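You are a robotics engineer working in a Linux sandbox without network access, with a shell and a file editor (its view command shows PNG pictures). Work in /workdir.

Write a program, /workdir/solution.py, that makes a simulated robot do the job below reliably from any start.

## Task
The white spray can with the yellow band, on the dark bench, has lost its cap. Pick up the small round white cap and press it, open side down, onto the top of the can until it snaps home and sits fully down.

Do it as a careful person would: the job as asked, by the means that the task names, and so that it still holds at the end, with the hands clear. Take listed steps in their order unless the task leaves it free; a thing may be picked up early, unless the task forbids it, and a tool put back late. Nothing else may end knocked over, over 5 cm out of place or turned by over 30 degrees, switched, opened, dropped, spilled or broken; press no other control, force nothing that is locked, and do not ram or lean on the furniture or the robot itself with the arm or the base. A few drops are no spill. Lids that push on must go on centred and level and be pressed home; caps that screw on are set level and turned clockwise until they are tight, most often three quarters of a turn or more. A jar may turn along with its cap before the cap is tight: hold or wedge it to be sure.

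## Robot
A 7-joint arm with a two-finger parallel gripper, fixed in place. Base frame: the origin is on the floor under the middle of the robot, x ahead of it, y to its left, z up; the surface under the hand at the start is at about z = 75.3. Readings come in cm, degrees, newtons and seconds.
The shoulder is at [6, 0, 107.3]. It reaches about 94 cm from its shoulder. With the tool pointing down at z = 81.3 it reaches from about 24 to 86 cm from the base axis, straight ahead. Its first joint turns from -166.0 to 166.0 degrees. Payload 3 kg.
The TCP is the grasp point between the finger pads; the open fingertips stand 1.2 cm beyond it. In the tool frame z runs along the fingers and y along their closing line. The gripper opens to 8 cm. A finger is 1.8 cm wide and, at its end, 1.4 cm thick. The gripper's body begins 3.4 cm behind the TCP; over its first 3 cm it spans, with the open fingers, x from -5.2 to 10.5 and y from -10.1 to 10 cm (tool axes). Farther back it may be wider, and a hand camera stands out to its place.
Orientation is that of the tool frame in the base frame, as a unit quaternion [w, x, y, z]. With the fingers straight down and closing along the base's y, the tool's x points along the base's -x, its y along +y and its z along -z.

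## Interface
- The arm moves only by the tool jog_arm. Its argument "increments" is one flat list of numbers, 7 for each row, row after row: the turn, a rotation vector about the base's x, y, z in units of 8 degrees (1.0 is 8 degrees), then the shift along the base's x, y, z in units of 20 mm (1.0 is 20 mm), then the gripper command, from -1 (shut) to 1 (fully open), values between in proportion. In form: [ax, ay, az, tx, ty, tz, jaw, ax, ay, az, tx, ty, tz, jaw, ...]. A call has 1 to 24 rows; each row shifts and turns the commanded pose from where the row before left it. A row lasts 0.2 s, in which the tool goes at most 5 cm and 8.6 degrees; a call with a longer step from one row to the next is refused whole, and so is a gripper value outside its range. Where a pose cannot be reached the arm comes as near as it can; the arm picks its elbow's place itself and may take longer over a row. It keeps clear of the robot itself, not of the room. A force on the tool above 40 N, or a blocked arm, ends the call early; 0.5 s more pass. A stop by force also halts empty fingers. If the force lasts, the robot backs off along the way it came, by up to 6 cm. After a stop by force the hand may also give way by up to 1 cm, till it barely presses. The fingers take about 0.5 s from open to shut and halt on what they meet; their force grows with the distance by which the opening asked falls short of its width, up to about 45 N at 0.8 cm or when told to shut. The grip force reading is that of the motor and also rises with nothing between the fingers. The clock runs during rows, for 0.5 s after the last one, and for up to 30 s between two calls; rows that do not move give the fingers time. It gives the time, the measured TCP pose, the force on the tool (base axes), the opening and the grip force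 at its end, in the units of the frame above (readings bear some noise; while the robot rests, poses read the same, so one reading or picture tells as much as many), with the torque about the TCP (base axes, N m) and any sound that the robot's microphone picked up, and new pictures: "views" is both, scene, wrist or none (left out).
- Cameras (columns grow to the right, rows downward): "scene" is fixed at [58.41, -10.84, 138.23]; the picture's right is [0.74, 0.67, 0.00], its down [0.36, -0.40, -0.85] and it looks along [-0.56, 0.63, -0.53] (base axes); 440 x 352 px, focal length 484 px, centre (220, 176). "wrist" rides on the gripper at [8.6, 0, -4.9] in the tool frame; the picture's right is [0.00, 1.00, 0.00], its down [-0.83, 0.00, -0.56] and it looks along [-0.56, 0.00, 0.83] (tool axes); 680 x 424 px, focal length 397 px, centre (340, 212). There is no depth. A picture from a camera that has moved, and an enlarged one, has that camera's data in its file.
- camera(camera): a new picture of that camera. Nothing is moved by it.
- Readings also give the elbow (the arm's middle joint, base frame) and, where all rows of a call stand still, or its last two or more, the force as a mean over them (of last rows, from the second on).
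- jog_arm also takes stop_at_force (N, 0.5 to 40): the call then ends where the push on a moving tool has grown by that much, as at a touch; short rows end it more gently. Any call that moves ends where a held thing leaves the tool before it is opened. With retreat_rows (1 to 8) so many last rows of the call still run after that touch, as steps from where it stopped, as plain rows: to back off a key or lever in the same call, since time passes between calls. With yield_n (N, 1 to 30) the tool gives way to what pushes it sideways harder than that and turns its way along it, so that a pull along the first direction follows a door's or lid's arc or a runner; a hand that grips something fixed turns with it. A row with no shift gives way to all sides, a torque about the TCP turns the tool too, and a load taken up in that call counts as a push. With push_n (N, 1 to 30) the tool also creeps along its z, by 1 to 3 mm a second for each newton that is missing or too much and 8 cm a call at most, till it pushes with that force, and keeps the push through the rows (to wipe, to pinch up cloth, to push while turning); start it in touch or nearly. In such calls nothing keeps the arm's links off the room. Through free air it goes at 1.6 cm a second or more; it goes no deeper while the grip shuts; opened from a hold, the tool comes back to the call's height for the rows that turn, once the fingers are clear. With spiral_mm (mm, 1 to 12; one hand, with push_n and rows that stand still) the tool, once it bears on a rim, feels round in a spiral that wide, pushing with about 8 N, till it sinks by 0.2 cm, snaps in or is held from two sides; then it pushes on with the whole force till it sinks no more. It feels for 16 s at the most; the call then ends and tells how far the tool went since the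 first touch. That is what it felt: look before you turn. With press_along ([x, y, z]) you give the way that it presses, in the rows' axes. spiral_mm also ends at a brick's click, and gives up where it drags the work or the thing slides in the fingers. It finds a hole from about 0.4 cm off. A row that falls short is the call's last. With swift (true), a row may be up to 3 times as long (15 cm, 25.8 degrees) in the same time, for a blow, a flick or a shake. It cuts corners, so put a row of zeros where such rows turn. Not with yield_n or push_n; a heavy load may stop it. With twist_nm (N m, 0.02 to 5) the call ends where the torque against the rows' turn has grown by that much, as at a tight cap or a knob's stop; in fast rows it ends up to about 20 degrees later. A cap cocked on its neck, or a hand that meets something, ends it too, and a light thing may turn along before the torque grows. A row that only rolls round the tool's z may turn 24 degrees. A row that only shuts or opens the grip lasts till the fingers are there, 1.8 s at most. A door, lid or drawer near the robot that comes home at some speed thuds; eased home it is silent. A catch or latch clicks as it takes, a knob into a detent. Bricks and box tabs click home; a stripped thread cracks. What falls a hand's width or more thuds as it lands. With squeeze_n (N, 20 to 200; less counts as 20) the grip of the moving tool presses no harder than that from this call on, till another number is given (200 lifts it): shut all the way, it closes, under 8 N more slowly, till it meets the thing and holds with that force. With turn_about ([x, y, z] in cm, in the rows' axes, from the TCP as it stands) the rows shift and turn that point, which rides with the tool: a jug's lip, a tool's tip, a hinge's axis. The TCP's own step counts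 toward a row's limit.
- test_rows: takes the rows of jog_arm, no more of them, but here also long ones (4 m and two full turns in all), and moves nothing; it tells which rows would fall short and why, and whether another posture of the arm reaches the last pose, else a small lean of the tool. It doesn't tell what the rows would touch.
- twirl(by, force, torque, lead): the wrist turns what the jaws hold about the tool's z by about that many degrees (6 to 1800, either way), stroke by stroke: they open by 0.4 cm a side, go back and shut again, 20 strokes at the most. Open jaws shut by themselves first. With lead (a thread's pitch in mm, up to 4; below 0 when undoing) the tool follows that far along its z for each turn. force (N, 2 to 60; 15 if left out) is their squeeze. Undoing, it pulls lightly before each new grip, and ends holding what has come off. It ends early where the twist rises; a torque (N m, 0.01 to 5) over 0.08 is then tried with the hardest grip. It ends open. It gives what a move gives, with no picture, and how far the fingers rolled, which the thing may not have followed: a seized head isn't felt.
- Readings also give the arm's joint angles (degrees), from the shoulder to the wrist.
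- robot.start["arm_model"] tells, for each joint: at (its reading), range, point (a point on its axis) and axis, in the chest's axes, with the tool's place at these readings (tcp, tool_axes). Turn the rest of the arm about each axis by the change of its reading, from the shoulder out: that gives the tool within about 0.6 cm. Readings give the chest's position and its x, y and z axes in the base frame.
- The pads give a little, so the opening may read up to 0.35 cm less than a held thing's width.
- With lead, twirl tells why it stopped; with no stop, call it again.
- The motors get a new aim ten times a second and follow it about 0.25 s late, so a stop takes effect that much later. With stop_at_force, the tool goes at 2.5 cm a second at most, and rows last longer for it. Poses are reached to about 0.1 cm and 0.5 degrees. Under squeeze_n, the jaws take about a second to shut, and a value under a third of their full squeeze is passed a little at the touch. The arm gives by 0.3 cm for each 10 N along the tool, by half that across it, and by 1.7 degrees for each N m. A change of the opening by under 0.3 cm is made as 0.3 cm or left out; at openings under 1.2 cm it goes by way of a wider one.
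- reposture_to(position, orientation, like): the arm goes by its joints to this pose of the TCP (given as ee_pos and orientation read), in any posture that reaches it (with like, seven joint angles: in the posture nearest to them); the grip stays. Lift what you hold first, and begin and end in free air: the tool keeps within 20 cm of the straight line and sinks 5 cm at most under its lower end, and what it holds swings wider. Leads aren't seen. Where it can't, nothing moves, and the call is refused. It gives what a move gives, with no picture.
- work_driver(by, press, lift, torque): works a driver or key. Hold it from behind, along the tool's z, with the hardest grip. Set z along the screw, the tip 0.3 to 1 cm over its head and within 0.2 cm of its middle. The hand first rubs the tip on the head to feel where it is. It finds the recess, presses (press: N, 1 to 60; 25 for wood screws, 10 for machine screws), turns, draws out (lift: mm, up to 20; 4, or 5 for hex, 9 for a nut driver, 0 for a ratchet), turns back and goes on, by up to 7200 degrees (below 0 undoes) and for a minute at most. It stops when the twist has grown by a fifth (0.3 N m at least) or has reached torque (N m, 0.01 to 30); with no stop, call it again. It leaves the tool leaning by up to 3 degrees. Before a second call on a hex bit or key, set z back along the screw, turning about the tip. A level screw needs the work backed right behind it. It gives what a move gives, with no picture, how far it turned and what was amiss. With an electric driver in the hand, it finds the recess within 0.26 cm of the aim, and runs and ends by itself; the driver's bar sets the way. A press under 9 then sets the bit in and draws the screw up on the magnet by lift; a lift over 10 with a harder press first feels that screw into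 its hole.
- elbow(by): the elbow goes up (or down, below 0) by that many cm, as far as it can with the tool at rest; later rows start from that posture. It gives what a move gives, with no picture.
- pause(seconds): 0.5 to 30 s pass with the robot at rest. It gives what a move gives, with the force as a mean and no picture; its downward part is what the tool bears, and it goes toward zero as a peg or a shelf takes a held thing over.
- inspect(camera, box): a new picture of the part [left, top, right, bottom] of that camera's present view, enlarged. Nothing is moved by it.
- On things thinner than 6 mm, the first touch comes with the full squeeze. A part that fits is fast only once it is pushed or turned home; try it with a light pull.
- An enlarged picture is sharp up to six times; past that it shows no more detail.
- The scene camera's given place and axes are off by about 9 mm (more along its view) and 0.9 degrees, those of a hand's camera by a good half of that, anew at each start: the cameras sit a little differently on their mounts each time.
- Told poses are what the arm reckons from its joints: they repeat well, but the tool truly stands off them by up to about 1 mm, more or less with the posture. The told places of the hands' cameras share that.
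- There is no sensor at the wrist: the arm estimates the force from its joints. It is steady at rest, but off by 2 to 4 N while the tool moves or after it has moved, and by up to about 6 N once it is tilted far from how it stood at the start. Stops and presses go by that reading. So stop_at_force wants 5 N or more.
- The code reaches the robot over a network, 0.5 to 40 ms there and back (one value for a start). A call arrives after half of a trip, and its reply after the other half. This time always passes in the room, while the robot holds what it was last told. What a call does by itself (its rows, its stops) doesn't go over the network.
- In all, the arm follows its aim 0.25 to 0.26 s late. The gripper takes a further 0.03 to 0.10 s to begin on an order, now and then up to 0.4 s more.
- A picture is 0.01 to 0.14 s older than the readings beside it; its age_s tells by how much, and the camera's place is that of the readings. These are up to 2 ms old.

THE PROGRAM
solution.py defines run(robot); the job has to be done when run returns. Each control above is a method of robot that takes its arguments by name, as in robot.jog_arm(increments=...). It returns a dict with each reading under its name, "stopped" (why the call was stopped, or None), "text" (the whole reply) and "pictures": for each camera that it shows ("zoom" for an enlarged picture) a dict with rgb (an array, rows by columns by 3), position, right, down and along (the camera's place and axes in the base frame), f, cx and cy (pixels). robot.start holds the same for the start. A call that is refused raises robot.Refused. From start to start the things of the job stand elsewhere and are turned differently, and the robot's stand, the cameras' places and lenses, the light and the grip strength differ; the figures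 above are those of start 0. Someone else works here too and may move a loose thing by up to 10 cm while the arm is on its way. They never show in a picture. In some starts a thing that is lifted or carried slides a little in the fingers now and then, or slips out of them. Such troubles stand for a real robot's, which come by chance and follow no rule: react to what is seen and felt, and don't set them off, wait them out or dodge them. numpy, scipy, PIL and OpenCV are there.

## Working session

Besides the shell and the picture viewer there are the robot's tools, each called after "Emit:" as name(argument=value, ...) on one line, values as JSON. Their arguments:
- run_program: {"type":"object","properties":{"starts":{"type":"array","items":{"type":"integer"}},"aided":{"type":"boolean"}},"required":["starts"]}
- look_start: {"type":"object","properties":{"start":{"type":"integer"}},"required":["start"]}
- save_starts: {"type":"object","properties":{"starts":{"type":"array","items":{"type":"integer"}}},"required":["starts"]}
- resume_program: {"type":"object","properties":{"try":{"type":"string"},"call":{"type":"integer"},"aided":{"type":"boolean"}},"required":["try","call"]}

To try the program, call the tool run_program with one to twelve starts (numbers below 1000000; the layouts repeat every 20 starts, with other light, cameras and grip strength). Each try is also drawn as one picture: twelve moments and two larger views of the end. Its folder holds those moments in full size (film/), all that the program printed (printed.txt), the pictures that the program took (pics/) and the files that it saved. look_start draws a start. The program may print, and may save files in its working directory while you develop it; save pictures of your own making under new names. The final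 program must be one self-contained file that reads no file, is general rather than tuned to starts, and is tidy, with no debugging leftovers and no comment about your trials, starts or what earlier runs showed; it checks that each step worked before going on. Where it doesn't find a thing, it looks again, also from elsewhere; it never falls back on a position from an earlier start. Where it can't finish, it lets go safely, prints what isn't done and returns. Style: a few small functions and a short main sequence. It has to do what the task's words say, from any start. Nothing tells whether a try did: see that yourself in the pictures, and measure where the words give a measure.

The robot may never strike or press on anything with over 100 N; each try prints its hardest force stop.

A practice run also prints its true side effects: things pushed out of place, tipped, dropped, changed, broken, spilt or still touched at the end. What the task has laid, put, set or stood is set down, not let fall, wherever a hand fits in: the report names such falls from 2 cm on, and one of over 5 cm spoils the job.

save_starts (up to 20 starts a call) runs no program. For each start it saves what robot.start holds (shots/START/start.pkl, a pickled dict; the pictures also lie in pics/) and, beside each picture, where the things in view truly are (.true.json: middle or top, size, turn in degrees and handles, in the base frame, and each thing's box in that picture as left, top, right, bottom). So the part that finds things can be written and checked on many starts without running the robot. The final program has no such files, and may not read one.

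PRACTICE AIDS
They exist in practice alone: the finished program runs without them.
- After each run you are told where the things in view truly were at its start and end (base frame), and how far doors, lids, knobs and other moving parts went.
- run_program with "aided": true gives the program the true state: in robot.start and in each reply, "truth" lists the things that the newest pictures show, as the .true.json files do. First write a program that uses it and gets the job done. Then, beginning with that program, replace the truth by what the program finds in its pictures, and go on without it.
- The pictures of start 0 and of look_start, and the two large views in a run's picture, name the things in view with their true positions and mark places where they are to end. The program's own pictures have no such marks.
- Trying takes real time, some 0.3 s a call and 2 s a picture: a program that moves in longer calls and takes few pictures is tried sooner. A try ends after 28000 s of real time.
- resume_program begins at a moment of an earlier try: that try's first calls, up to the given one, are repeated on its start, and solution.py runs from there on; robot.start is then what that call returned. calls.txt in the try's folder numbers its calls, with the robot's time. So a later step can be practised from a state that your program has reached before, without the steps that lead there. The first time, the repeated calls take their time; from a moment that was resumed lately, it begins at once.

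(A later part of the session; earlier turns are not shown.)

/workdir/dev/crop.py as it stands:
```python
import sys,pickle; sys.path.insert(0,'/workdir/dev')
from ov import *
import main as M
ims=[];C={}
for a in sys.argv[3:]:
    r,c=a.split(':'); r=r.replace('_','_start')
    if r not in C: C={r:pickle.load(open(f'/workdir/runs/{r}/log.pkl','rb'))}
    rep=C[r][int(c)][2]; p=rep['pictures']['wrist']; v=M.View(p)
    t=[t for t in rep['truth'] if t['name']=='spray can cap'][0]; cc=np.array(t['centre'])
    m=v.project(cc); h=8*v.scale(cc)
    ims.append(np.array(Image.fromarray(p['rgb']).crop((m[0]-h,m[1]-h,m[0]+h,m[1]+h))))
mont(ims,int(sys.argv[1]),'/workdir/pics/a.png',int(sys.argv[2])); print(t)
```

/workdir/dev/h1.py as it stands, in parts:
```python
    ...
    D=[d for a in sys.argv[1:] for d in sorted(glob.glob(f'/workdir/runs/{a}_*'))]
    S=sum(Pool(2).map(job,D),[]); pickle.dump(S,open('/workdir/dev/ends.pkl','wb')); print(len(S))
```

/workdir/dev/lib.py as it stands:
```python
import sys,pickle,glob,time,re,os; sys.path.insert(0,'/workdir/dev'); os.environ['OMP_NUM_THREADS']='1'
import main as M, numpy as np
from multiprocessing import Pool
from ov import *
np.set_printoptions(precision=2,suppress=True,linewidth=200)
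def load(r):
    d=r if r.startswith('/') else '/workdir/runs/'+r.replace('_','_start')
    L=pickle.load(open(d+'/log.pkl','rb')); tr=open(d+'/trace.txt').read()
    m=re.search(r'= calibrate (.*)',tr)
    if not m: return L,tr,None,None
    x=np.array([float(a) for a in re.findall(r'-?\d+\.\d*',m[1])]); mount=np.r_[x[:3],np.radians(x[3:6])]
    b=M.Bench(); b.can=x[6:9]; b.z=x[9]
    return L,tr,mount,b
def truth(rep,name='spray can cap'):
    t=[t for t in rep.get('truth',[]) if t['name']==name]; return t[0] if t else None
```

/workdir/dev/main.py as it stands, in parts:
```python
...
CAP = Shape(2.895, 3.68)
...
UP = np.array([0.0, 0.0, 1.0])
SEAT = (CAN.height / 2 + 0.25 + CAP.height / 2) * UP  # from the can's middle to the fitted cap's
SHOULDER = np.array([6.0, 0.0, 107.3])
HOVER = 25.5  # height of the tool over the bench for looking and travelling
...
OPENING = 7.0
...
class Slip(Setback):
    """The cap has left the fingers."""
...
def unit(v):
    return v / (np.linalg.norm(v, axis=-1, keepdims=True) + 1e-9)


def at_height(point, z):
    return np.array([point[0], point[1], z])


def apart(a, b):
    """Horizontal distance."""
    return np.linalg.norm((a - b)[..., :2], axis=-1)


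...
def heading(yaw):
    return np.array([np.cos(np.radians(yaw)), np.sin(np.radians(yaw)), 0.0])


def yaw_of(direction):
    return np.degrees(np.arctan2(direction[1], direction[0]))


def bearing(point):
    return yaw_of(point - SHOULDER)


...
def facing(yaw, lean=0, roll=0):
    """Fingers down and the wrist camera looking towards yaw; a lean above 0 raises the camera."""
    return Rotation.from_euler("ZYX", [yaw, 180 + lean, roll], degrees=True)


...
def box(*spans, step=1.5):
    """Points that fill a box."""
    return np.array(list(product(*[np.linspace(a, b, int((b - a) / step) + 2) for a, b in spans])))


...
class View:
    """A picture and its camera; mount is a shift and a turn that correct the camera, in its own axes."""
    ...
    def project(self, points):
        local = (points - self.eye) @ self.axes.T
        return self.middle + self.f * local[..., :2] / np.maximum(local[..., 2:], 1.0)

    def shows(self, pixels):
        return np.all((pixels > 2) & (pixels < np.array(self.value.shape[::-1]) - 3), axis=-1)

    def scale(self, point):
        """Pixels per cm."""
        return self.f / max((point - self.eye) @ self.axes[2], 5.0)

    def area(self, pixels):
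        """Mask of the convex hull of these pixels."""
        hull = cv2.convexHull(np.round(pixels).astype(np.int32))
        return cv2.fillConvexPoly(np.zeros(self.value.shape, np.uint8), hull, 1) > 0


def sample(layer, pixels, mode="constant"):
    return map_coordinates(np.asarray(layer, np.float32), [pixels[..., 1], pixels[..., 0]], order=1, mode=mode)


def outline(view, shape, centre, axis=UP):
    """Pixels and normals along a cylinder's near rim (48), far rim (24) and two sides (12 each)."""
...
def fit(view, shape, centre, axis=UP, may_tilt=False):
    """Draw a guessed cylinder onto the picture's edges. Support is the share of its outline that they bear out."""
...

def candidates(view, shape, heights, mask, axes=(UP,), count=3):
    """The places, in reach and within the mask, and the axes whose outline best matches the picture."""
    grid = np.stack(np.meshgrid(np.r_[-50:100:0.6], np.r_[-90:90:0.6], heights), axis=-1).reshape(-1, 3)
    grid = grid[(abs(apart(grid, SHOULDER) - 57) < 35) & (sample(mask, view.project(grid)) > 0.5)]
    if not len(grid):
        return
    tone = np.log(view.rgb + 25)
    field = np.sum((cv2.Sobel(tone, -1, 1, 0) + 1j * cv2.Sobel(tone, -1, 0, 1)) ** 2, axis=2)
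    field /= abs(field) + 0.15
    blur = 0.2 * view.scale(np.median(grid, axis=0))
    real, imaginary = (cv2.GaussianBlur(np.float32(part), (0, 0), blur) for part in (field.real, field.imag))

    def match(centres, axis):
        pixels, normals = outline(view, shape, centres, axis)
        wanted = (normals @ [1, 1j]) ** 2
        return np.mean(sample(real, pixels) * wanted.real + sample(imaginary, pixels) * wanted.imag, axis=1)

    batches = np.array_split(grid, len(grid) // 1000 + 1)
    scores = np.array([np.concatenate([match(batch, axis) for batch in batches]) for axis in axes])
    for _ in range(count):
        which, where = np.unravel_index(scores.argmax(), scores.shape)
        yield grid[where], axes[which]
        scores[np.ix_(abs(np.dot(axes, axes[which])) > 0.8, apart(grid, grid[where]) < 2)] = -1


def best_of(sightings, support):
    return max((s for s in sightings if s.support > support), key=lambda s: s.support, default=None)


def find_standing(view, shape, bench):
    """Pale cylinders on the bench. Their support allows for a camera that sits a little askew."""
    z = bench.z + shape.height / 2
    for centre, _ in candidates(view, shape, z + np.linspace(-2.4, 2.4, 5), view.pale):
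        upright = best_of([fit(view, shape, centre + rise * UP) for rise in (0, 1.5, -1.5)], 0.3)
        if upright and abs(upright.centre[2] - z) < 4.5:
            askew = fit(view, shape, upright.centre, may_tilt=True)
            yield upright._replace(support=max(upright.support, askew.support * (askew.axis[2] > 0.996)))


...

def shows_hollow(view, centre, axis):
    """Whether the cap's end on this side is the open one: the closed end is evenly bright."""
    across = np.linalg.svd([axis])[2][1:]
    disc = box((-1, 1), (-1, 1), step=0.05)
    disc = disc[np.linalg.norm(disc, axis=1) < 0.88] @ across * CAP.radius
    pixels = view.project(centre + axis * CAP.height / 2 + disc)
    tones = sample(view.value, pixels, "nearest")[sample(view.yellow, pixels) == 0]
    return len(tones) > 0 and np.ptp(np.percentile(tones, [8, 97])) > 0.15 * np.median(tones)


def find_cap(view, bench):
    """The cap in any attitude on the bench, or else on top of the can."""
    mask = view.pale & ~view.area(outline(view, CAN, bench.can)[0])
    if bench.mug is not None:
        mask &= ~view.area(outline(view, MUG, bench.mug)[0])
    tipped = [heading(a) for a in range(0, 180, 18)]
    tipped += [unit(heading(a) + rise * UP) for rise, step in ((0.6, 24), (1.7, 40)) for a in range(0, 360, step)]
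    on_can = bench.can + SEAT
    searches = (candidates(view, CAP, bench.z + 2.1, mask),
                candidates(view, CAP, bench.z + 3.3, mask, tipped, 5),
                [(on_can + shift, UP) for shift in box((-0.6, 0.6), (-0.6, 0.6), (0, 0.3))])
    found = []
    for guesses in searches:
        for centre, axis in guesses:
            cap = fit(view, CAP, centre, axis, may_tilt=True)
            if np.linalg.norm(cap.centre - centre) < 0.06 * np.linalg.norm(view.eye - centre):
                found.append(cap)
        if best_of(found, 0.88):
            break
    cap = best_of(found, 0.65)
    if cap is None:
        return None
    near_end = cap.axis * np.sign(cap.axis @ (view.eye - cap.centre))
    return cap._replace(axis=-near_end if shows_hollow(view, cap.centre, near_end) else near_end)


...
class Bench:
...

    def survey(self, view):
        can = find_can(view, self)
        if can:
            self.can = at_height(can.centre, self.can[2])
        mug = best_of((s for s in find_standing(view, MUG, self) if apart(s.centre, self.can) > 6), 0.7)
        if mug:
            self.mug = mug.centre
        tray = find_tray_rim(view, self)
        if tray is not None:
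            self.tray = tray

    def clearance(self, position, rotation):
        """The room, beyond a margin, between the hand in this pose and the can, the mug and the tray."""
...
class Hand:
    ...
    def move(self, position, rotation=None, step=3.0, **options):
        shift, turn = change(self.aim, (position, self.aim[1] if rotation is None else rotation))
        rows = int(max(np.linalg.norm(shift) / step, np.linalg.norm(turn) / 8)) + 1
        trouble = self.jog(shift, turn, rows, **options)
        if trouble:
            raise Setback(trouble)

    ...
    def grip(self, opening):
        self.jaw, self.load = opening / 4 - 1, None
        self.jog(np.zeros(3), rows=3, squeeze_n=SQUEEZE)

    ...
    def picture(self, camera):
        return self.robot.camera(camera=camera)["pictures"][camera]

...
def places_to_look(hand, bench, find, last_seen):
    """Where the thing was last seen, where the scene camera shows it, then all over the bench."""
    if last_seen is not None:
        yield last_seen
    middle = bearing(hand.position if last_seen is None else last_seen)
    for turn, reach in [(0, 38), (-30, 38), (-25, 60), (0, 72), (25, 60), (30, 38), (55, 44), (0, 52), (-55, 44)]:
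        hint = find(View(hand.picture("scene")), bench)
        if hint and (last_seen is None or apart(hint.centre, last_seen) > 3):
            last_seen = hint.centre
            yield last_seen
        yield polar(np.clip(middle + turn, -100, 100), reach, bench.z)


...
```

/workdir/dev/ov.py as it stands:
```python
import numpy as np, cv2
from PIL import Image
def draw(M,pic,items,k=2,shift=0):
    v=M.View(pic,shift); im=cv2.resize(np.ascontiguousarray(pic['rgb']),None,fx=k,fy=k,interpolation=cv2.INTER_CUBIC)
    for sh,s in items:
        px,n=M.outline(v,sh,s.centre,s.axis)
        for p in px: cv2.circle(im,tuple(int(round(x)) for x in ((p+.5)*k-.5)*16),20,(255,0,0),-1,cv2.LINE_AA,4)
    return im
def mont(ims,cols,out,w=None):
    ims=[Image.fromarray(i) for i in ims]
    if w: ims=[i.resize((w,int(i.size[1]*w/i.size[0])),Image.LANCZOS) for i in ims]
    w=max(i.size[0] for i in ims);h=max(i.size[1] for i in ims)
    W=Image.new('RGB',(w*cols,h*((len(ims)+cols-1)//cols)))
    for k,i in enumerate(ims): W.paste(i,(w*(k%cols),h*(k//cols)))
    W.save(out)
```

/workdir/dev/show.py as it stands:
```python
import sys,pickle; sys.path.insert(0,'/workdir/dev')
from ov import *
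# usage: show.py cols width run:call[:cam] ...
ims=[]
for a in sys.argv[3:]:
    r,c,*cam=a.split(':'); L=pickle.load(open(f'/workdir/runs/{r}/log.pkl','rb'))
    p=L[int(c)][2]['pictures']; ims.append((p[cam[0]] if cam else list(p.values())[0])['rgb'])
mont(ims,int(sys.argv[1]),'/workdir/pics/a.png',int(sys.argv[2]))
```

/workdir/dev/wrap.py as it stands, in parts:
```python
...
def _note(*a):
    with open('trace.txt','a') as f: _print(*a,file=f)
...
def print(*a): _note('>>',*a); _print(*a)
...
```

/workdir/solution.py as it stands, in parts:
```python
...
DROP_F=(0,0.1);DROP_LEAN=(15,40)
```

View /workdir/pics/a.png

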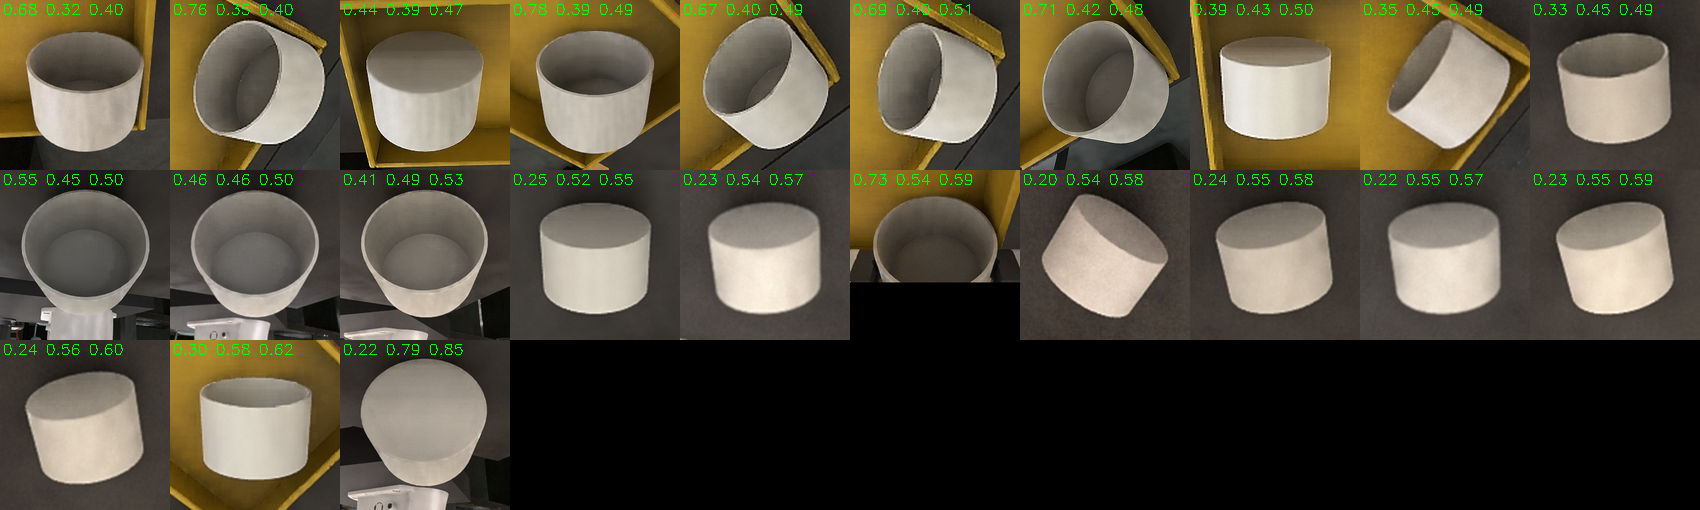

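```bash
cd /workdir/dev; cat > h2.py <<'E'
from lib import *
S=pickle.load(open('/workdir/dev/ends.pkl','rb')); ims=[]
def feats(v,c,e):
    side=M.unit(np.cross(e,M.UP+[1e-3,0,0])); upw=np.cross(side,e)
    d=M.box((-1,1),(-1,1),step=.05); d=d[np.linalg.norm(d,axis=1)<.85]
    px=v.project(c+1.84*e+d@[side,upw]*2.895); ok=(M.sample(v.yellow,px)==0)&v.shows(px); t=np.log(M.sample(v.value,px,'nearest'))[ok]; d=d[ok]
    A=np.c_[np.vander(d[:,1],3),d[:,0]]
    res=t-A@np.linalg.lstsq(A,t,rcond=None)[0]
    # ridge
    toward=M.unit((v.eye-c)-((v.eye-c)@e)*e); s2=np.cross(e,toward)
    a=np.radians(np.linspace(80,280,41)); sp=np.cos(a)[:,None]*toward+np.sin(a)[:,None]*s2
    rr=np.linspace(2.2,2.95,16)
    P=np.log(M.sample(v.value,v.project(c+1.84*e+rr[:,None,None]*sp),'nearest'))
    rise=(P-np.minimum.accumulate(P,axis=0)).max(0)
    return res.std()*10,np.median(rise),np.percentile(rise,80)
R=[]
for r,i,p,m,c,e,vis in S:
    v=M.View(p,m)
    f=feats(v,c,e); mm=v.project(c); h=4.6*v.scale(c)
    im=np.array(Image.fromarray(p['rgb']).crop((mm[0]-h,mm[1]-h,mm[0]+h,mm[1]+h)).resize((170,170),Image.LANCZOS))
    cv2.putText(im,' '.join(f'{x:.2f}' for x in f),(2,14),0,.5,(0,255,0),1); R.append((f[0],im))
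mont([x[1] for x in sorted(R,key=lambda x:x[0])],10,'/workdir/pics/a.png')
E
python3 h2.py
```

```text
(no output)
```

View /workdir/pics/a.png

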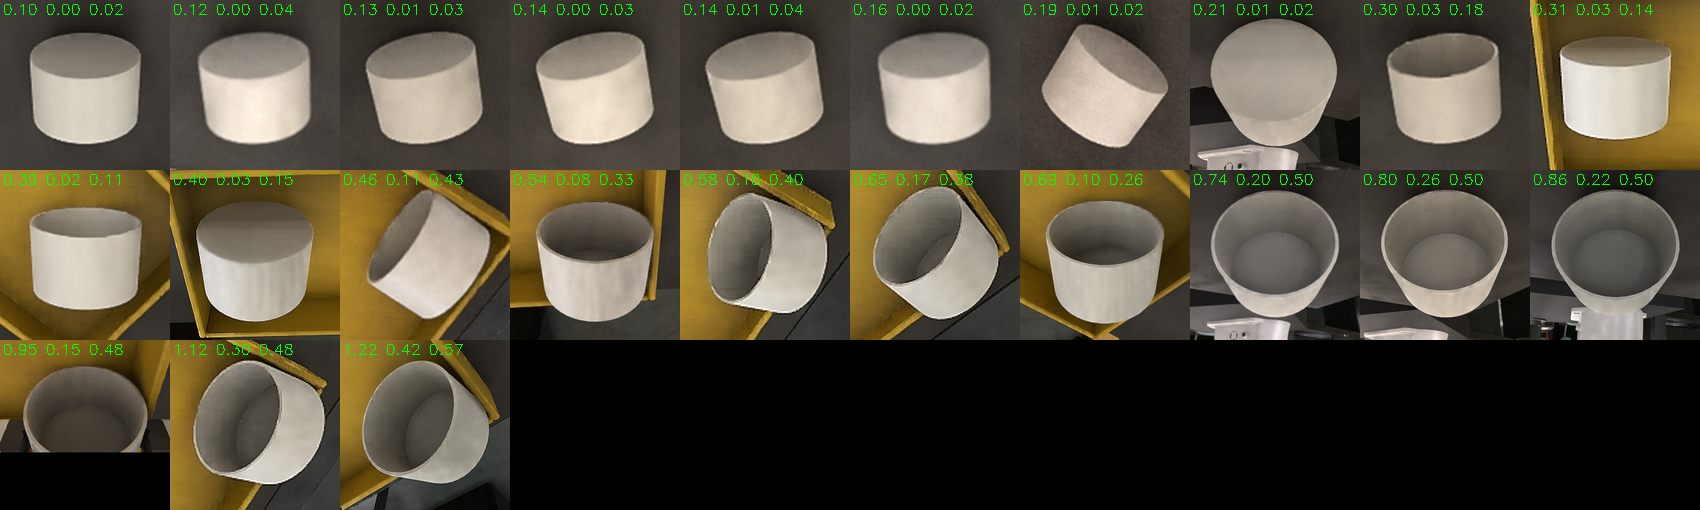

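```bash
cd /workdir/dev; cat > h3.py <<'E'
from lib import *
def job(r):
    try: L,tr,mount,b=load(r)
    except Exception as e: return []
    out=[]
    if b is None: return out
    for i,(n,k,rep) in enumerate(L):
        if n=='camera' and k['camera']=='wrist' and (t:=truth(rep)) and not 20<t['tilt']<160:
            v=M.View(rep['pictures']['wrist'],mount); c=np.array(t['centre'])
            s=M.best_of([M.fit(v,M.CAP,c,M.UP,True)],.7)
            if s is None or np.linalg.norm(v.eye-c)>38: continue
            e=s.axis*np.sign(s.axis@(v.eye-s.centre))
            if not any(np.linalg.norm(o[4]-s.centre)<2 and np.linalg.norm(np.array(o[2]['position'])-rep['pictures']['wrist']['position'])<3 for o in out): out.append((r[-12:],i,rep['pictures']['wrist'],mount,s.centre,e,t['tilt']))
    return out
if __name__=='__main__':
    D=[d for a in sys.argv[1:] for d in sorted(glob.glob(f'/workdir/runs/{a}_*'))]
    S=sum(Pool(2).map(job,D),[]); pickle.dump(S,open('/workdir/dev/ends_up.pkl','wb')); print(len(S))
E
python3 h3.py 018 019
cat > h2.py <<'E'
from lib import *
S=pickle.load(open('/workdir/dev/ends.pkl','rb')); U=pickle.load(open('/workdir/dev/ends_up.pkl','rb'))
def feats(v,c,e):
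    toward=M.unit((v.eye-c)-((v.eye-c)@e)*e); s2=np.cross(e,toward)
    a=np.radians(np.r_[75:130:3,-75:-130:-3]); sp=np.cos(a)[:,None]*toward+np.sin(a)[:,None]*s2
    rr=np.linspace(2.2,2.9,15)
    P=np.log(M.sample(v.rgb[...,2],v.project(c+1.84*e+rr[:,None,None]*sp),'nearest')+1)
    rise=(P-np.minimum.accumulate(P,axis=0)).max(0)
    return np.median(rise),np.median(P.max(0)-P[0]),np.median(P[8:].max(0)-P[:5].mean(0))
R=[]
U=sorted(U,key=lambda u:-feats(M.View(u[2],u[3]),u[4],u[5])[0])
for r,i,p,m,c,e,vis in S+U[:17]:
    v=M.View(p,m)
    f=feats(v,c,e); mm=v.project(c); h=4.6*v.scale(c)
    im=np.array(Image.fromarray(p['rgb']).crop((mm[0]-h,mm[1]-h,mm[0]+h,mm[1]+h)).resize((170,170),Image.LANCZOS))
    cv2.putText(im,' '.join(f'{x:.2f}' for x in f),(2,14),0,.5,(0,255,0),1); R.append((f[0],im))
mont([x[1] for x in sorted(R,key=lambda x:x[0])],10,'/workdir/pics/a.png')
E
python3 h2.py
```

```text
110
```

View /workdir/pics/a.png

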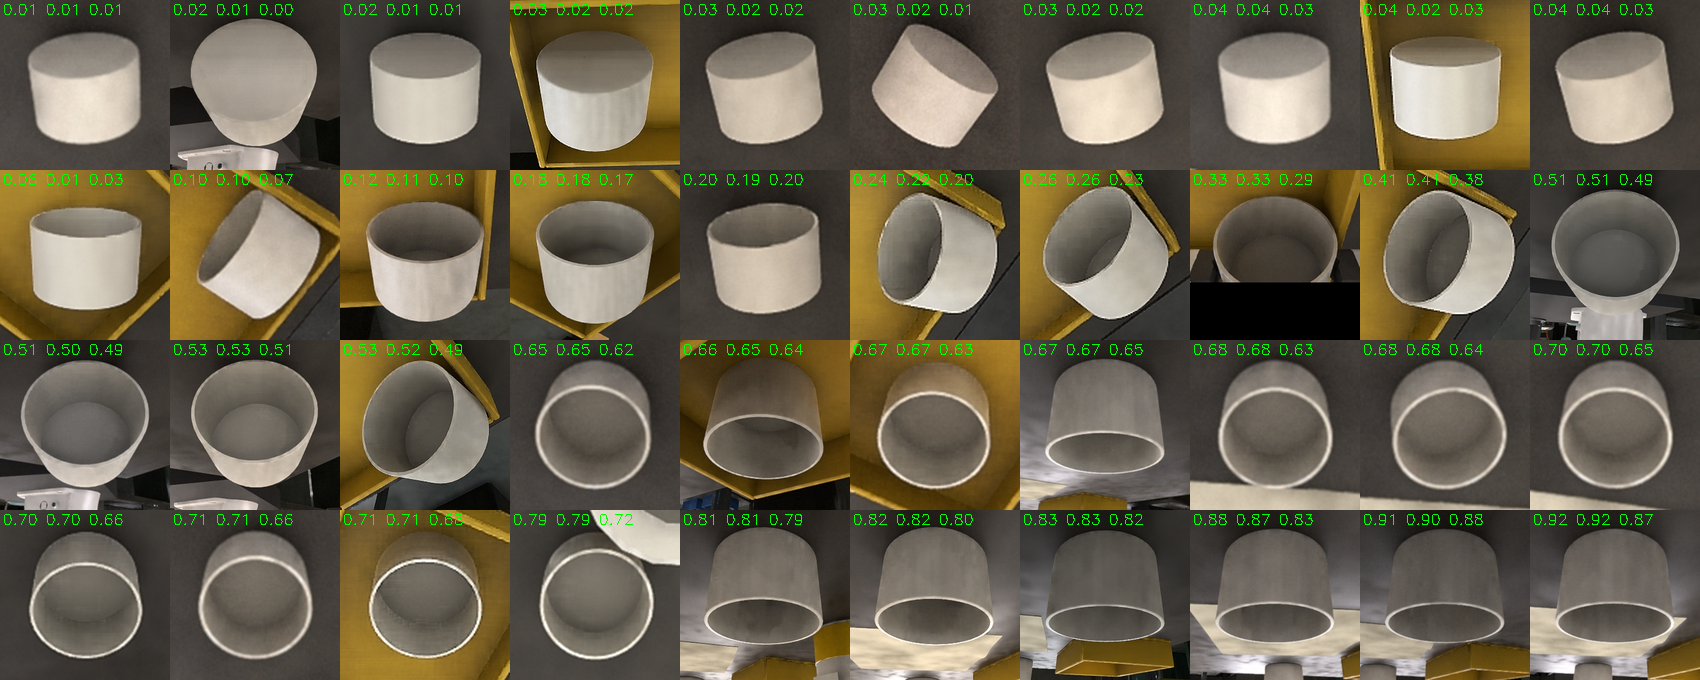

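```bash
cd /workdir/dev; python3 - <<'E'
s=open('main.py').read()
a=s.index('def shows_hollow'); b=s.index('def find_cap')
s=s[:a]+'''def shows_hollow(view, centre, axis):
    """Whether the cap's end on this side is the open one, whose rim is brighter than what lies within."""
    aside = unit(np.cross(axis, view.eye - centre))
    angles = np.radians(np.r_[75:130:3, -75:-130:-3])[:, None]
    spokes = np.cos(angles) * np.cross(aside, axis) + np.sin(angles) * aside
    radii = np.linspace(0.76, 1, 15)[:, None, None] * CAP.radius
    blue = sample(view.rgb[..., 2], view.project(centre + CAP.height / 2 * axis + radii * spokes), "nearest") + 1
    return np.median(blue[8:].max(axis=0) / blue[:5].mean(axis=0)) > 1.06 + 0.25 * abs(axis[2])


'''+s[b:]
open('main.py','w').write(s)
E
cat > h4.py <<'E'
from lib import *
U=pickle.load(open('/workdir/dev/ends_up.pkl','rb'))
print([(u[0],u[1],u[6]) for u in U if M.shows_hollow(M.View(u[2],u[3]),u[4],u[5])!=(u[6]>90)],sum(u[6]>90 for u in U),len(U))
E
python3 h4.py
cat > hooks.py <<'E'

def _trace(name, fmt=None):
    f=globals()[name]
    def g(*a,**k):
        r=f(*a,**k); _note('  =',name,fmt(r,*a) if fmt else r); return r
    globals()[name]=g
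_s=lambda s,*a: None if s is None else f'{s.centre} {s.axis} {s.support:.2f}'
_trace('find_can',_s); _trace('find_cap',_s); _trace('press')
_trace('calibrate',lambda r,h,b: f'{h.mount[:3]} {np.degrees(h.mount[3:])} {b.can} z={b.z:.2f}')
_trace('see_held_cap',lambda r,h,v: f'{r} {_s(h.load)}')
_trace('is_seated',lambda r,c,b: f'{r} {c.centre-b.can-SEAT} {c.axis} {c.support:.2f}')
_trace('choose_pose',lambda r,h,b,o,p: f'{p} {r[0]} yaw {yaw_of(r[1].apply([0,1,0]))-90:.0f} lean {np.degrees(np.arcsin(r[1].apply([1,0,0])[2])):.0f} room {b.clearance(*r):.2f} mug {b.mug}')
_trace('find_tray_rim',lambda r,*a: None if r is None else f'{r.mean(0)} {np.round(cv2.minAreaRect(np.float32(r))[1],1)}')
E
cd ..; cat dev/main.py dev/wrap.py dev/hooks.py > solution.py
```

```text
[('19_start1067', 131, 180), ('19_start1067', 168, 179), ('/019_start40', 39, 180), ('/019_start43', 40, 180), ('/019_start43', 78, 180), ('/019_start43', 114, 180), ('/019_start50', 138, 180)] 34 110
```

Emit:
run_program(starts=[40,42,43,35,45,50,1067], aided=true)

```text
start 40: the program ran to its end; ended at 50 s after 41 calls; force stops 0; side effects: none; picture: runs/020_start40/film.png
truly, at the start (base frame, cm): spray can middle [23.3, 34.7, 83.0], turned 58.0 degrees
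truly, at the end (base frame, cm): spray can middle [23.4, 34.7, 83.0], turned 58.0 degrees; spray can cap middle [23.4, 34.7, 90.5], turned 49.0 degrees; cotton rag middle [39.6, 55.7, 75.4], its own corners [[42.6, 43.4, 75.4], [51.9, 58.6, 75.4], [36.6, 67.7, 75.4], [27.5, 52.8, 75.4]], 100% lying open; counting tray middle [26.1, 67.6, 77.1], turned 48.0 degrees
Done: the cap has snapped home and sits fully down on the can.

start 42: the program ran to its end; ended at 49 s after 41 calls; force stops 0; side effects: none; picture: runs/020_start42/film.png
truly, at the start (base frame, cm): spray can middle [19.6, 33.3, 83.7], turned -139.0 degrees; cotton rag middle [41.1, 49.8, 76.0], its own corners [[43.4, 37.4, 76.0], [53.5, 52.1, 76.0], [38.7, 62.0, 76.0], [28.9, 47.6, 76.0]], 100% lying open; spray can cap middle [28.3, 62.5, 78.2], turned 45.0 degrees
truly, at the end (base frame, cm): spray can middle [19.6, 33.3, 83.7], turned -139.0 degrees; spray can cap middle [19.6, 33.3, 91.1], turned 45.0 degrees; cotton rag middle [41.1, 49.8, 76.0], its own corners [[43.4, 37.4, 76.0], [53.5, 52.1, 76.0], [38.7, 62.0, 76.0], [28.9, 47.6, 76.0]], 100% lying open; counting tray middle [28.3, 62.5, 77.7], turned 45.0 degrees
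Done: the cap has snapped home and sits fully down on the can.

start 43: the program ran to its end; ended at 49 s after 42 calls; force stops 0; side effects: none; picture: runs/020_start43/film.png
truly, at the start (base frame, cm): spray can middle [16.2, 53.1, 83.0], turned 42.0 degrees
truly, at the end (base frame, cm): spray can middle [16.2, 53.1, 83.0], turned 42.0 degrees; spray can cap middle [16.2, 53.1, 90.5], turned 43.0 degrees; counting tray middle [28.8, 69.3, 77.1], turned 43.0 degrees; piercing punch middle [-11.1, 72.3, 87.2], turned -161.0 degrees; cotton rag middle [41.0, 56.1, 75.4], its own corners [[42.8, 43.7, 75.4], [53.5, 57.9, 75.4], [39.2, 68.4, 75.4], [28.8, 54.4, 75.4]], 100% lying open; piercing punch middle [-4.5, 78.2, 87.2], turned 42.0 degrees; piercing punch middle [2.1, 84.6, 87.2], turned 2.0 degrees; piercing punch middle [-17.0, 65.9, 87.2], turned 38.0 degrees
Done: the cap has snapped home and sits fully down on the can.

start 35: the program ran to its end; ended at 48 s after 42 calls; force stops 0; side effects: none; picture: runs/020_start35/film.png
truly, at the start (base frame, cm): spray can middle [12.3, 54.5, 82.8], turned -112.0 degrees; cotton rag middle [37.9, 53.0, 75.1], its own corners [[40.6, 40.7, 75.1], [50.2, 55.6, 75.1], [35.2, 65.2, 75.1], [25.8, 50.5, 75.1]], 100% lying open; spray can cap middle [24.8, 65.4, 77.3], turned 47.0 degrees; counting tray middle [24.8, 65.4, 76.8], turned 47.0 degrees
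truly, at the end (base frame, cm): spray can middle [12.3, 54.5, 82.8], turned -112.0 degrees; spray can cap middle [12.3, 54.5, 90.2], turned 47.0 degrees; counting tray middle [24.8, 65.4, 76.8], turned 47.0 degrees; piercing punch middle [-9.0, 72.0, 87.0], turned 46.0 degrees; piercing punch middle [3.6, 84.7, 87.0], turned 7.0 degrees; cotton rag middle [37.9, 53.0, 75.1], its own corners [[40.6, 40.7, 75.1], [50.2, 55.6, 75.1], [35.2, 65.2, 75.1], [25.8, 50.5, 75.1]], 100% lying open; mug middle [48.0, 71.1, 79.8], turned 47.0 degrees
Done: the cap has snapped home and sits fully down on the can.

start 45: the program ran to its end; ended at 55 s after 48 calls; force stops 0; side effects: none; picture: runs/020_start45/film.png
truly, at the start (base frame, cm): spray can middle [41.7, -5.8, 82.5], turned -75.0 degrees; cotton rag middle [62.9, 6.0, 74.9], its own corners [[55.7, -4.3, 74.9], [73.2, -1.1, 74.9], [69.8, 16.3, 74.9], [52.7, 13.1, 74.9]], 100% lying open
truly, at the end (base frame, cm): spray can middle [41.7, -5.8, 82.5], turned -75.0 degrees; spray can cap middle [41.7, -5.8, 89.9], turned 0.0 degrees; cotton rag middle [62.9, 6.0, 74.9], its own corners [[55.7, -4.3, 74.9], [73.2, -1.1, 74.9], [69.8, 16.3, 74.9], [52.7, 13.1, 74.9]], 100% lying open; counting tray middle [62.8, 24.1, 76.5], turned 0.0 degrees
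Done: the cap has snapped home and sits fully down on the can.

start 50: the program ran to its end; ended at 82 s after 63 calls; force stops 0; side effects: none; picture: runs/020_start50/film.png
truly, at the start (base frame, cm): spray can middle [38.6, 15.1, 82.1], turned 48.0 degrees; cotton rag middle [64.1, 11.4, 74.4], its own corners [[57.1, 0.9, 74.4], [74.6, 4.3, 74.4], [71.0, 21.8, 74.4], [53.8, 18.3, 74.4]], 100% lying open; spray can cap middle [63.8, 29.4, 76.6], turned 1.0 degrees; counting tray middle [63.8, 29.4, 76.1], turned 1.0 degrees
truly, at the end (base frame, cm): spray can middle [38.6, 15.1, 82.1], turned 48.0 degrees
truly, parts that move: white stand fan rotor turns from 0 (shut) to 360 (open) degrees: -0 at the start, -0 to -0 on the way, -0 at the end
Setback: the cap is not where it was seen.
Setback: the cap is not where it was seen.
Setback: the cap is not where it was seen.
Setback: the cap is not where it was seen.
Setback: the cap is not where it was seen.
Setback: the cap is not where it was seen.
Not done: the cap has not snapped home on the can.

start 1067: the program ran to its end; ended at 63 s after 50 calls; force stops 0; side effects: none; picture: runs/020_start1067/film.png
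truly, at the start (base frame, cm): spray can middle [3.1, 41.5, 83.0], turned 43.0 degrees
truly, at the end (base frame, cm): spray can middle [3.1, 41.6, 83.0], turned 44.0 degrees; spray can cap middle [3.1, 41.6, 90.4], turned 45.0 degrees; piercing punch middle [-21.1, 63.6, 87.2], turned 40.0 degrees; counting tray middle [24.5, 68.7, 77.0], turned 45.0 degrees
Done: the cap has snapped home and sits fully down on the can.
```

```bash
cd /workdir; grep -n -A22 'calibrate' runs/020_start50/trace.txt | cut -c1-220; python3 dev/crop.py 7 240 019_1067:131 019_1067:168 019_40:39 019_43:40 019_43:78 019_43:114 019_50:138
```

```text
18:  = calibrate [ 0.11 -0.21 -0.3 ] [-0.29  0.11 -0.32] [38.66 15.19 80.79] z=74.24
19-#12 scene [(can, 38.6, 15.1, 82.1, 0), (cap, 63.8, 29.4, 76.6, 0), (ray, 63.8, 29.4, 76.1, 0)]
20-  = find_cap [ 35.19 -39.24  73.76] [-0.34 -0.22 -0.92] 0.81
21-#13 test every row is in reach
22-#14 jog [] t=24.1 p=[41.34, 14.45, 99.77] F=[0.7, -0.7, -0.1] w=8.0 
23-#15 jog [] t=28.1 p=[32.16, -35.24, 99.7] F=[-0.4, 0.3, 1.0] w=8.0 
24-#16 wrist [(can, 38.6, 15.1, 82.1, 0)]
25-  = find_cap [ 22.43 -87.94  77.51] [ 0.29  0.45 -0.85] 0.89
26-#17 test every row is in reach
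27-#18 jog [] t=33.1 p=[19.13, -70.64, 99.65] F=[0.5, 0.1, 0.2] w=8.0 
28-#19 wrist [(can, 38.6, 15.1, 82.1, 0)]
29-  = find_cap [ 17.34 -76.52  77.28] [-0.12  0.48  0.87] 0.88
30-#20 test every row is in reach
31-#21 jog [] t=34.8 p=[16.54, -71.11, 99.75] F=[0.4, -1.0, 0.4] w=8.0 
32-#22 wrist [(can, 38.6, 15.1, 82.1, 0)]
33-  = find_cap [ 15.24 -76.85  77.56] [0.09 0.5  0.86] 0.86
34-  = find_can None
35-  = find_tray_rim None
36-#23 test every row is in reach
37-  = choose_pose look at the cap [ 14.17 -67.91  99.74] yaw -83 lean -0 room 10.00 mug None
38-#24 jog [] t=37.4 p=[14.07, -67.76, 99.69] F=[0.8, -1.2, 0.6] w=8.0 
39-#25 wrist [(can, 38.6, 15.1, 82.1, 0)]
40-  = find_cap [ 13.84 -74.09  77.15] [0.01 0.33 0.95] 0.77
{'name': 'spray can cap', 'centre': [60.9, 28.0, 99.0], 'size': [5.9, 5.8, 3.7], 'yaw': 14.0, 'tilt': 180, 'foot_top_z': [97.1, 100.9]}
```

View /workdir/pics/a.png

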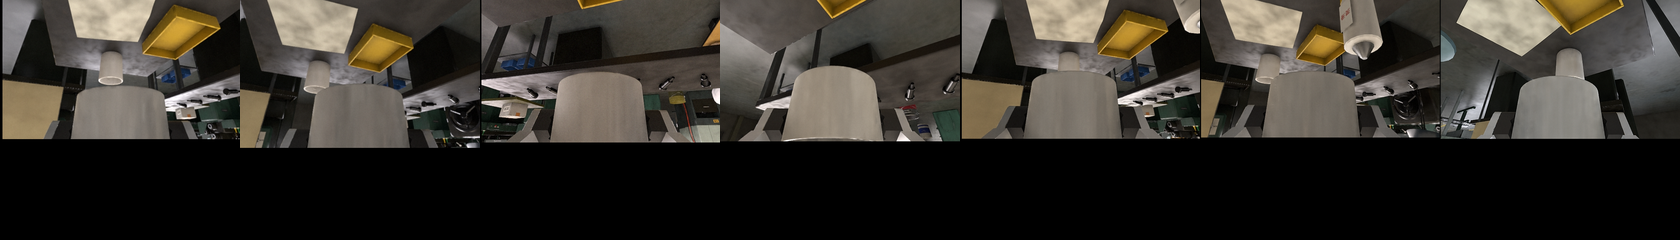

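```bash
cd /workdir; python3 dev/show.py 3 600 020_start50:12 020_start50:16 020_start50:22
```

```text
(no output)
```

View /workdir/pics/a.png

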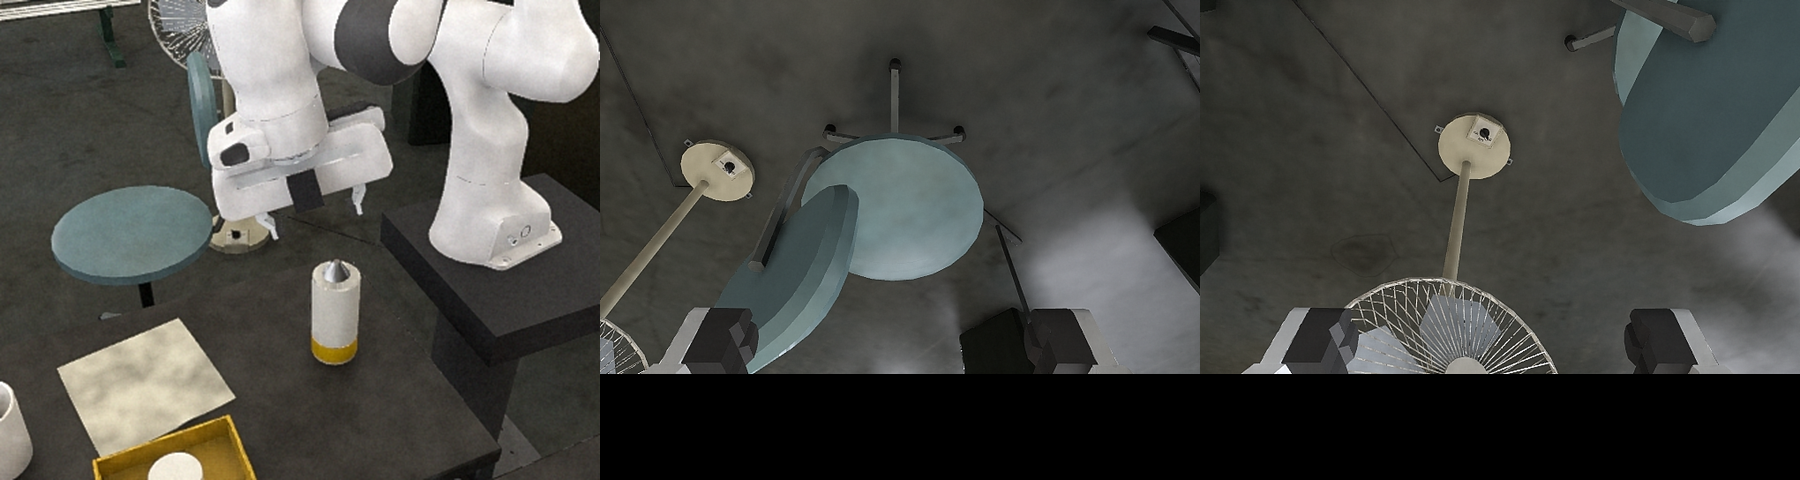

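```bash
cd /workdir/dev; cat > h5.py <<'E'
from lib import *
def plain(v,c,e):
    sl=np.hypot(*np.gradient(v.value)); a=v.area(M.outline(v,M.CAP,c,e)[0])
    return np.median(sl[a]), v.grain, v.pale[a].mean()
S=pickle.load(open('/workdir/dev/ends.pkl','rb'))+pickle.load(open('/workdir/dev/ends_up.pkl','rb'))
R=np.array([plain(M.View(u[2],u[3]),u[4],u[5]) for u in S]); print(np.percentile(R,[0,5,50,95,100],axis=0))
L,tr,mount,b=load('020_50')
for i in (12,16,19,22,25):
    k=list(L[i][2]['pictures'])[0]; v=M.View(L[i][2]['pictures'][k],mount*(k=='wrist')); s=M.find_cap(v,b); print(i,s.centre,plain(v,s.centre,s.axis))
R=[]
for d in sorted(glob.glob('/workdir/runs/019_*')+glob.glob('/workdir/runs/008_*')):
    L=pickle.load(open(d+'/log.pkl','rb'))
    for n,k,rep in L:
        if n=='camera' and k['camera']=='scene' and (t:=truth(rep)):
            v=M.View(rep['pictures']['scene']); s=M.fit(v,M.CAP,np.array(t['centre']))
            if s.support>.75: R.append(plain(v,s.centre,s.axis))
print(len(R),np.percentile(R,[0,5,50,95,100],axis=0))
E
python3 h5.py; python3 - <<'E'
import glob,json,numpy as np
D=[]
for d in glob.glob('/workdir/shots/*'):
    T={}
    for f in glob.glob(d+'/**/*.true.json',recursive=True):
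        j=json.load(open(f)); j=j if isinstance(j,list) else j.get('things',j.get('truth'))
        for t in j: T[t['name']]=t
    if 'spray can' in T and 'spray can cap' in T: D.append(np.linalg.norm(np.subtract(T['spray can']['centre'],T['spray can cap']['centre'])[:2]))
print(len(D),min(D),max(D))
E
```

```text
[[0.44 0.53 0.2 ]
 [0.53 0.65 0.53]
 [0.96 1.   0.91]
 [2.65 1.52 0.99]
 [2.87 1.56 1.  ]]
12 [ 35.01 -40.07  73.23] (np.float32(6.1896343), np.float32(1.7322698), np.float64(0.548))
16 [ 22.4  -89.68  76.7 ] (np.float32(9.764629), np.float32(0.73998636), np.float64(0.5757953836556456))
19 [ 16.97 -76.42  77.65] (np.float32(2.236665), np.float32(0.7233955), np.float64(0.8841743119266054))
22 [ 15.23 -76.85  77.57] (np.float32(2.095413), np.float32(0.72731465), np.float64(0.893296853625171))
25 [ 13.68 -74.25  77.65] (np.float32(2.1521773), np.float32(0.71899885), np.float64(0.877270005986829))
121 [[0.36 1.1  0.69]
 [3.41 1.22 0.75]
 [8.04 1.31 0.85]
 [8.72 1.44 0.91]
 [9.51 2.22 0.96]]
23 14.424978336205573 39.766946073340854
```

```bash
cd /workdir/dev; python3 - <<'E'
s=open('main.py').read()
s=s.replace('''def candidates(view, shape, heights, mask, axes=(UP,), count=3):
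    """The places, in reach and within the mask, and the axes whose outline best matches the picture."""
    grid = np.stack(np.meshgrid(np.r_[-50:100:0.6], np.r_[-90:90:0.6], heights), axis=-1).reshape(-1, 3)
    grid = grid[(abs(apart(grid, SHOULDER) - 57) < 35) & (sample(mask, view.project(grid)) > 0.5)]
''','''def candidates(view, shape, grid, mask, axes=(UP,), count=3):
    """The places of the grid, within the mask, and the axes whose outline best matches the picture."""
    grid = grid[sample(mask, view.project(grid)) > 0.5]
''')
s=s.replace('''    z = bench.z + shape.height / 2
    for centre, _ in candidates(view, shape, z + np.linspace(-2.4, 2.4, 5), view.pale):
        upright = best_of([fit(view, shape, centre + rise * UP) for rise in (0, 1.5, -1.5)], 0.3)
        if upright and abs(upright.centre[2] - z) < 4.5:''','''    for centre, _ in candidates(view, shape, bench.grid(shape.height / 2 + np.linspace(-2.4, 2.4, 5)), view.pale):
        upright = best_of([fit(view, shape, centre + rise * UP) for rise in (0, 1.5, -1.5)], 0.3)
        if upright and abs(upright.centre[2] - bench.z - shape.height / 2) < 4.5:''')
s=s.replace("candidates(view, CAP, bench.z + 2.1, mask)","candidates(view, CAP, bench.grid(2.1), mask)").replace("candidates(view, CAP, bench.z + 3.3, mask, tipped, 5)","candidates(view, CAP, bench.grid(3.3), mask, tipped, 5)")
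s=s.replace('''    def survey(self, view):''','''    def grid(self, heights):
        """The places where a thing may be: in reach, and near the can once that is known."""
        grid = np.stack(np.meshgrid(np.r_[-50:100:0.6], np.r_[-90:90:0.6], self.z + heights), axis=-1).reshape(-1, 3)
        grid = grid[abs(apart(grid, SHOULDER) - 57) < 35]
        return grid if self.can is None else grid[apart(grid, self.can + 12 * heading(bearing(self.can))) < 44]

    def survey(self, view):''')
open('main.py','w').write(s)
E
cat > h6.py <<'E'
from lib import *
def job(r):
    try: L,tr,mount,b=load(r)
    except Exception: return
    if b is None: return
    T=[t for n,k,rep in L if (t:=truth(rep))]
    if not T: return
    sc=[(i,rep) for i,(n,k,rep) in enumerate(L) if n=='camera' and k['camera']=='scene' and i>9][:1]
    for i,rep in sc:
        t0=time.time(); s=M.find_cap(M.View(rep['pictures']['scene']),b); c=np.array(T[0]['centre'])
        return r[-13:],None if s is None else (round(float(M.apart(s.centre,c)),1),round(float(s.support),2)),round(float(M.apart(c,b.can+12*M.heading(M.bearing(b.can))))),round(time.time()-t0,1)
if __name__=='__main__':
    D=[d for a in sys.argv[1:] for d in sorted(glob.glob(f'/workdir/runs/{a}_*'))]
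    for x in Pool(2).map(job,D):
        if x: print(*x)
E
python3 h6.py 018 019 020; cat starts.py | head -30
```

```text
018_start1121 (0.8, 0.99) 14 0.2
s/018_start20 (1.9, 0.94) 22 2.6
s/018_start24 (1.4, 0.99) 14 0.2
s/018_start29 (0.5, 0.94) 15 0.2
019_start1067 (1.3, 0.99) 27 0.2
s/019_start40 (2.0, 0.98) 22 0.2
s/019_start42 (0.9, 0.96) 19 0.2
s/019_start43 (1.9, 0.95) 11 0.2
s/019_start45 (3.1, 0.91) 33 0.2
s/019_start46 (1.9, 0.95) 15 0.2
s/019_start48 (0.7, 0.99) 11 0.2
s/019_start50 (11.5, 0.73) 17 2.4
020_start1067 (1.3, 0.99) 27 0.2
s/020_start35 (1.4, 0.98) 11 0.2
s/020_start40 (2.0, 0.98) 22 0.2
s/020_start42 (0.8, 0.95) 19 0.2
s/020_start43 (1.9, 0.95) 11 0.2
s/020_start45 (3.0, 0.92) 33 0.2
s/020_start50 (45.5, 0.79) 17 2.6
import pickle,glob,json,sys,numpy as np
for f in sorted(glob.glob('/workdir/shots/*/start.pkl'),key=lambda f:int(f.split('/')[-2])):
    s=int(f.split('/')[-2])
    if s<int(sys.argv[1]): continue
    d=pickle.load(open(f,'rb')); p=d['ee_pos']
    b=np.degrees(np.arctan2(p[1],p[0]-6))
    T=json.load(open(glob.glob(f'/workdir/shots/{s}/pics/*scene*.true.json')[0]))
    T=T if isinstance(T,list) else T.get('things',T)
    can=[t['centre'] for t in T if t['name']=='spray can']
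    if b>float(sys.argv[2]): print(s,p,round(b),round(np.hypot(p[0]-6,p[1])),d['joint angles'][:3],d['elbow'],can)
```

```bash
cd /workdir/dev; python3 - <<'E'
s=open('main.py').read()
s=s.replace("grid[apart(grid, self.can + 12 * heading(bearing(self.can))) < 44]","grid[apart(grid, self.can) < 50]")
s=s.replace("if hint and (last_seen is None or","if hint and hint.support > 0.85 and (last_seen is None or")
open('main.py','w').write(s)
E
cat > drop.py <<'E'

# ---- practice: let the cap fall once, to exercise the recovery
_line_up=line_up; _state={'n':0}
def line_up(hand,bench):
    if _state['n']==0:
        _state['n']=1
        rng=np.random.default_rng(int(abs(hand.robot.start['ee_pos'][0])*100)+SEED)
        f=rng.uniform(*DROP_F); lean=rng.uniform(*DROP_LEAN)*rng.choice([-1,1])
        p=at_height(bench.cap+f*(bench.can-bench.cap),bench.z+(rng.uniform(9,20) if f<.1 else HOVER))+np.r_[rng.uniform(-1.5,1.5,2),0]
        hand.move(at_height(hand.aim[0],p[2]))
        hand.move(p,facing(bearing(p),-abs(lean),lean/3))
        hand.grip(OPENING)
        raise Slip('practice drop')
    return _line_up(hand,bench)
SEED=0
E
cd ..; (cat dev/main.py dev/wrap.py dev/hooks.py dev/drop.py; echo "DROP_F=(0,0.1);DROP_LEAN=(15,40)") > solution.py
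```

```text
(no output)
```

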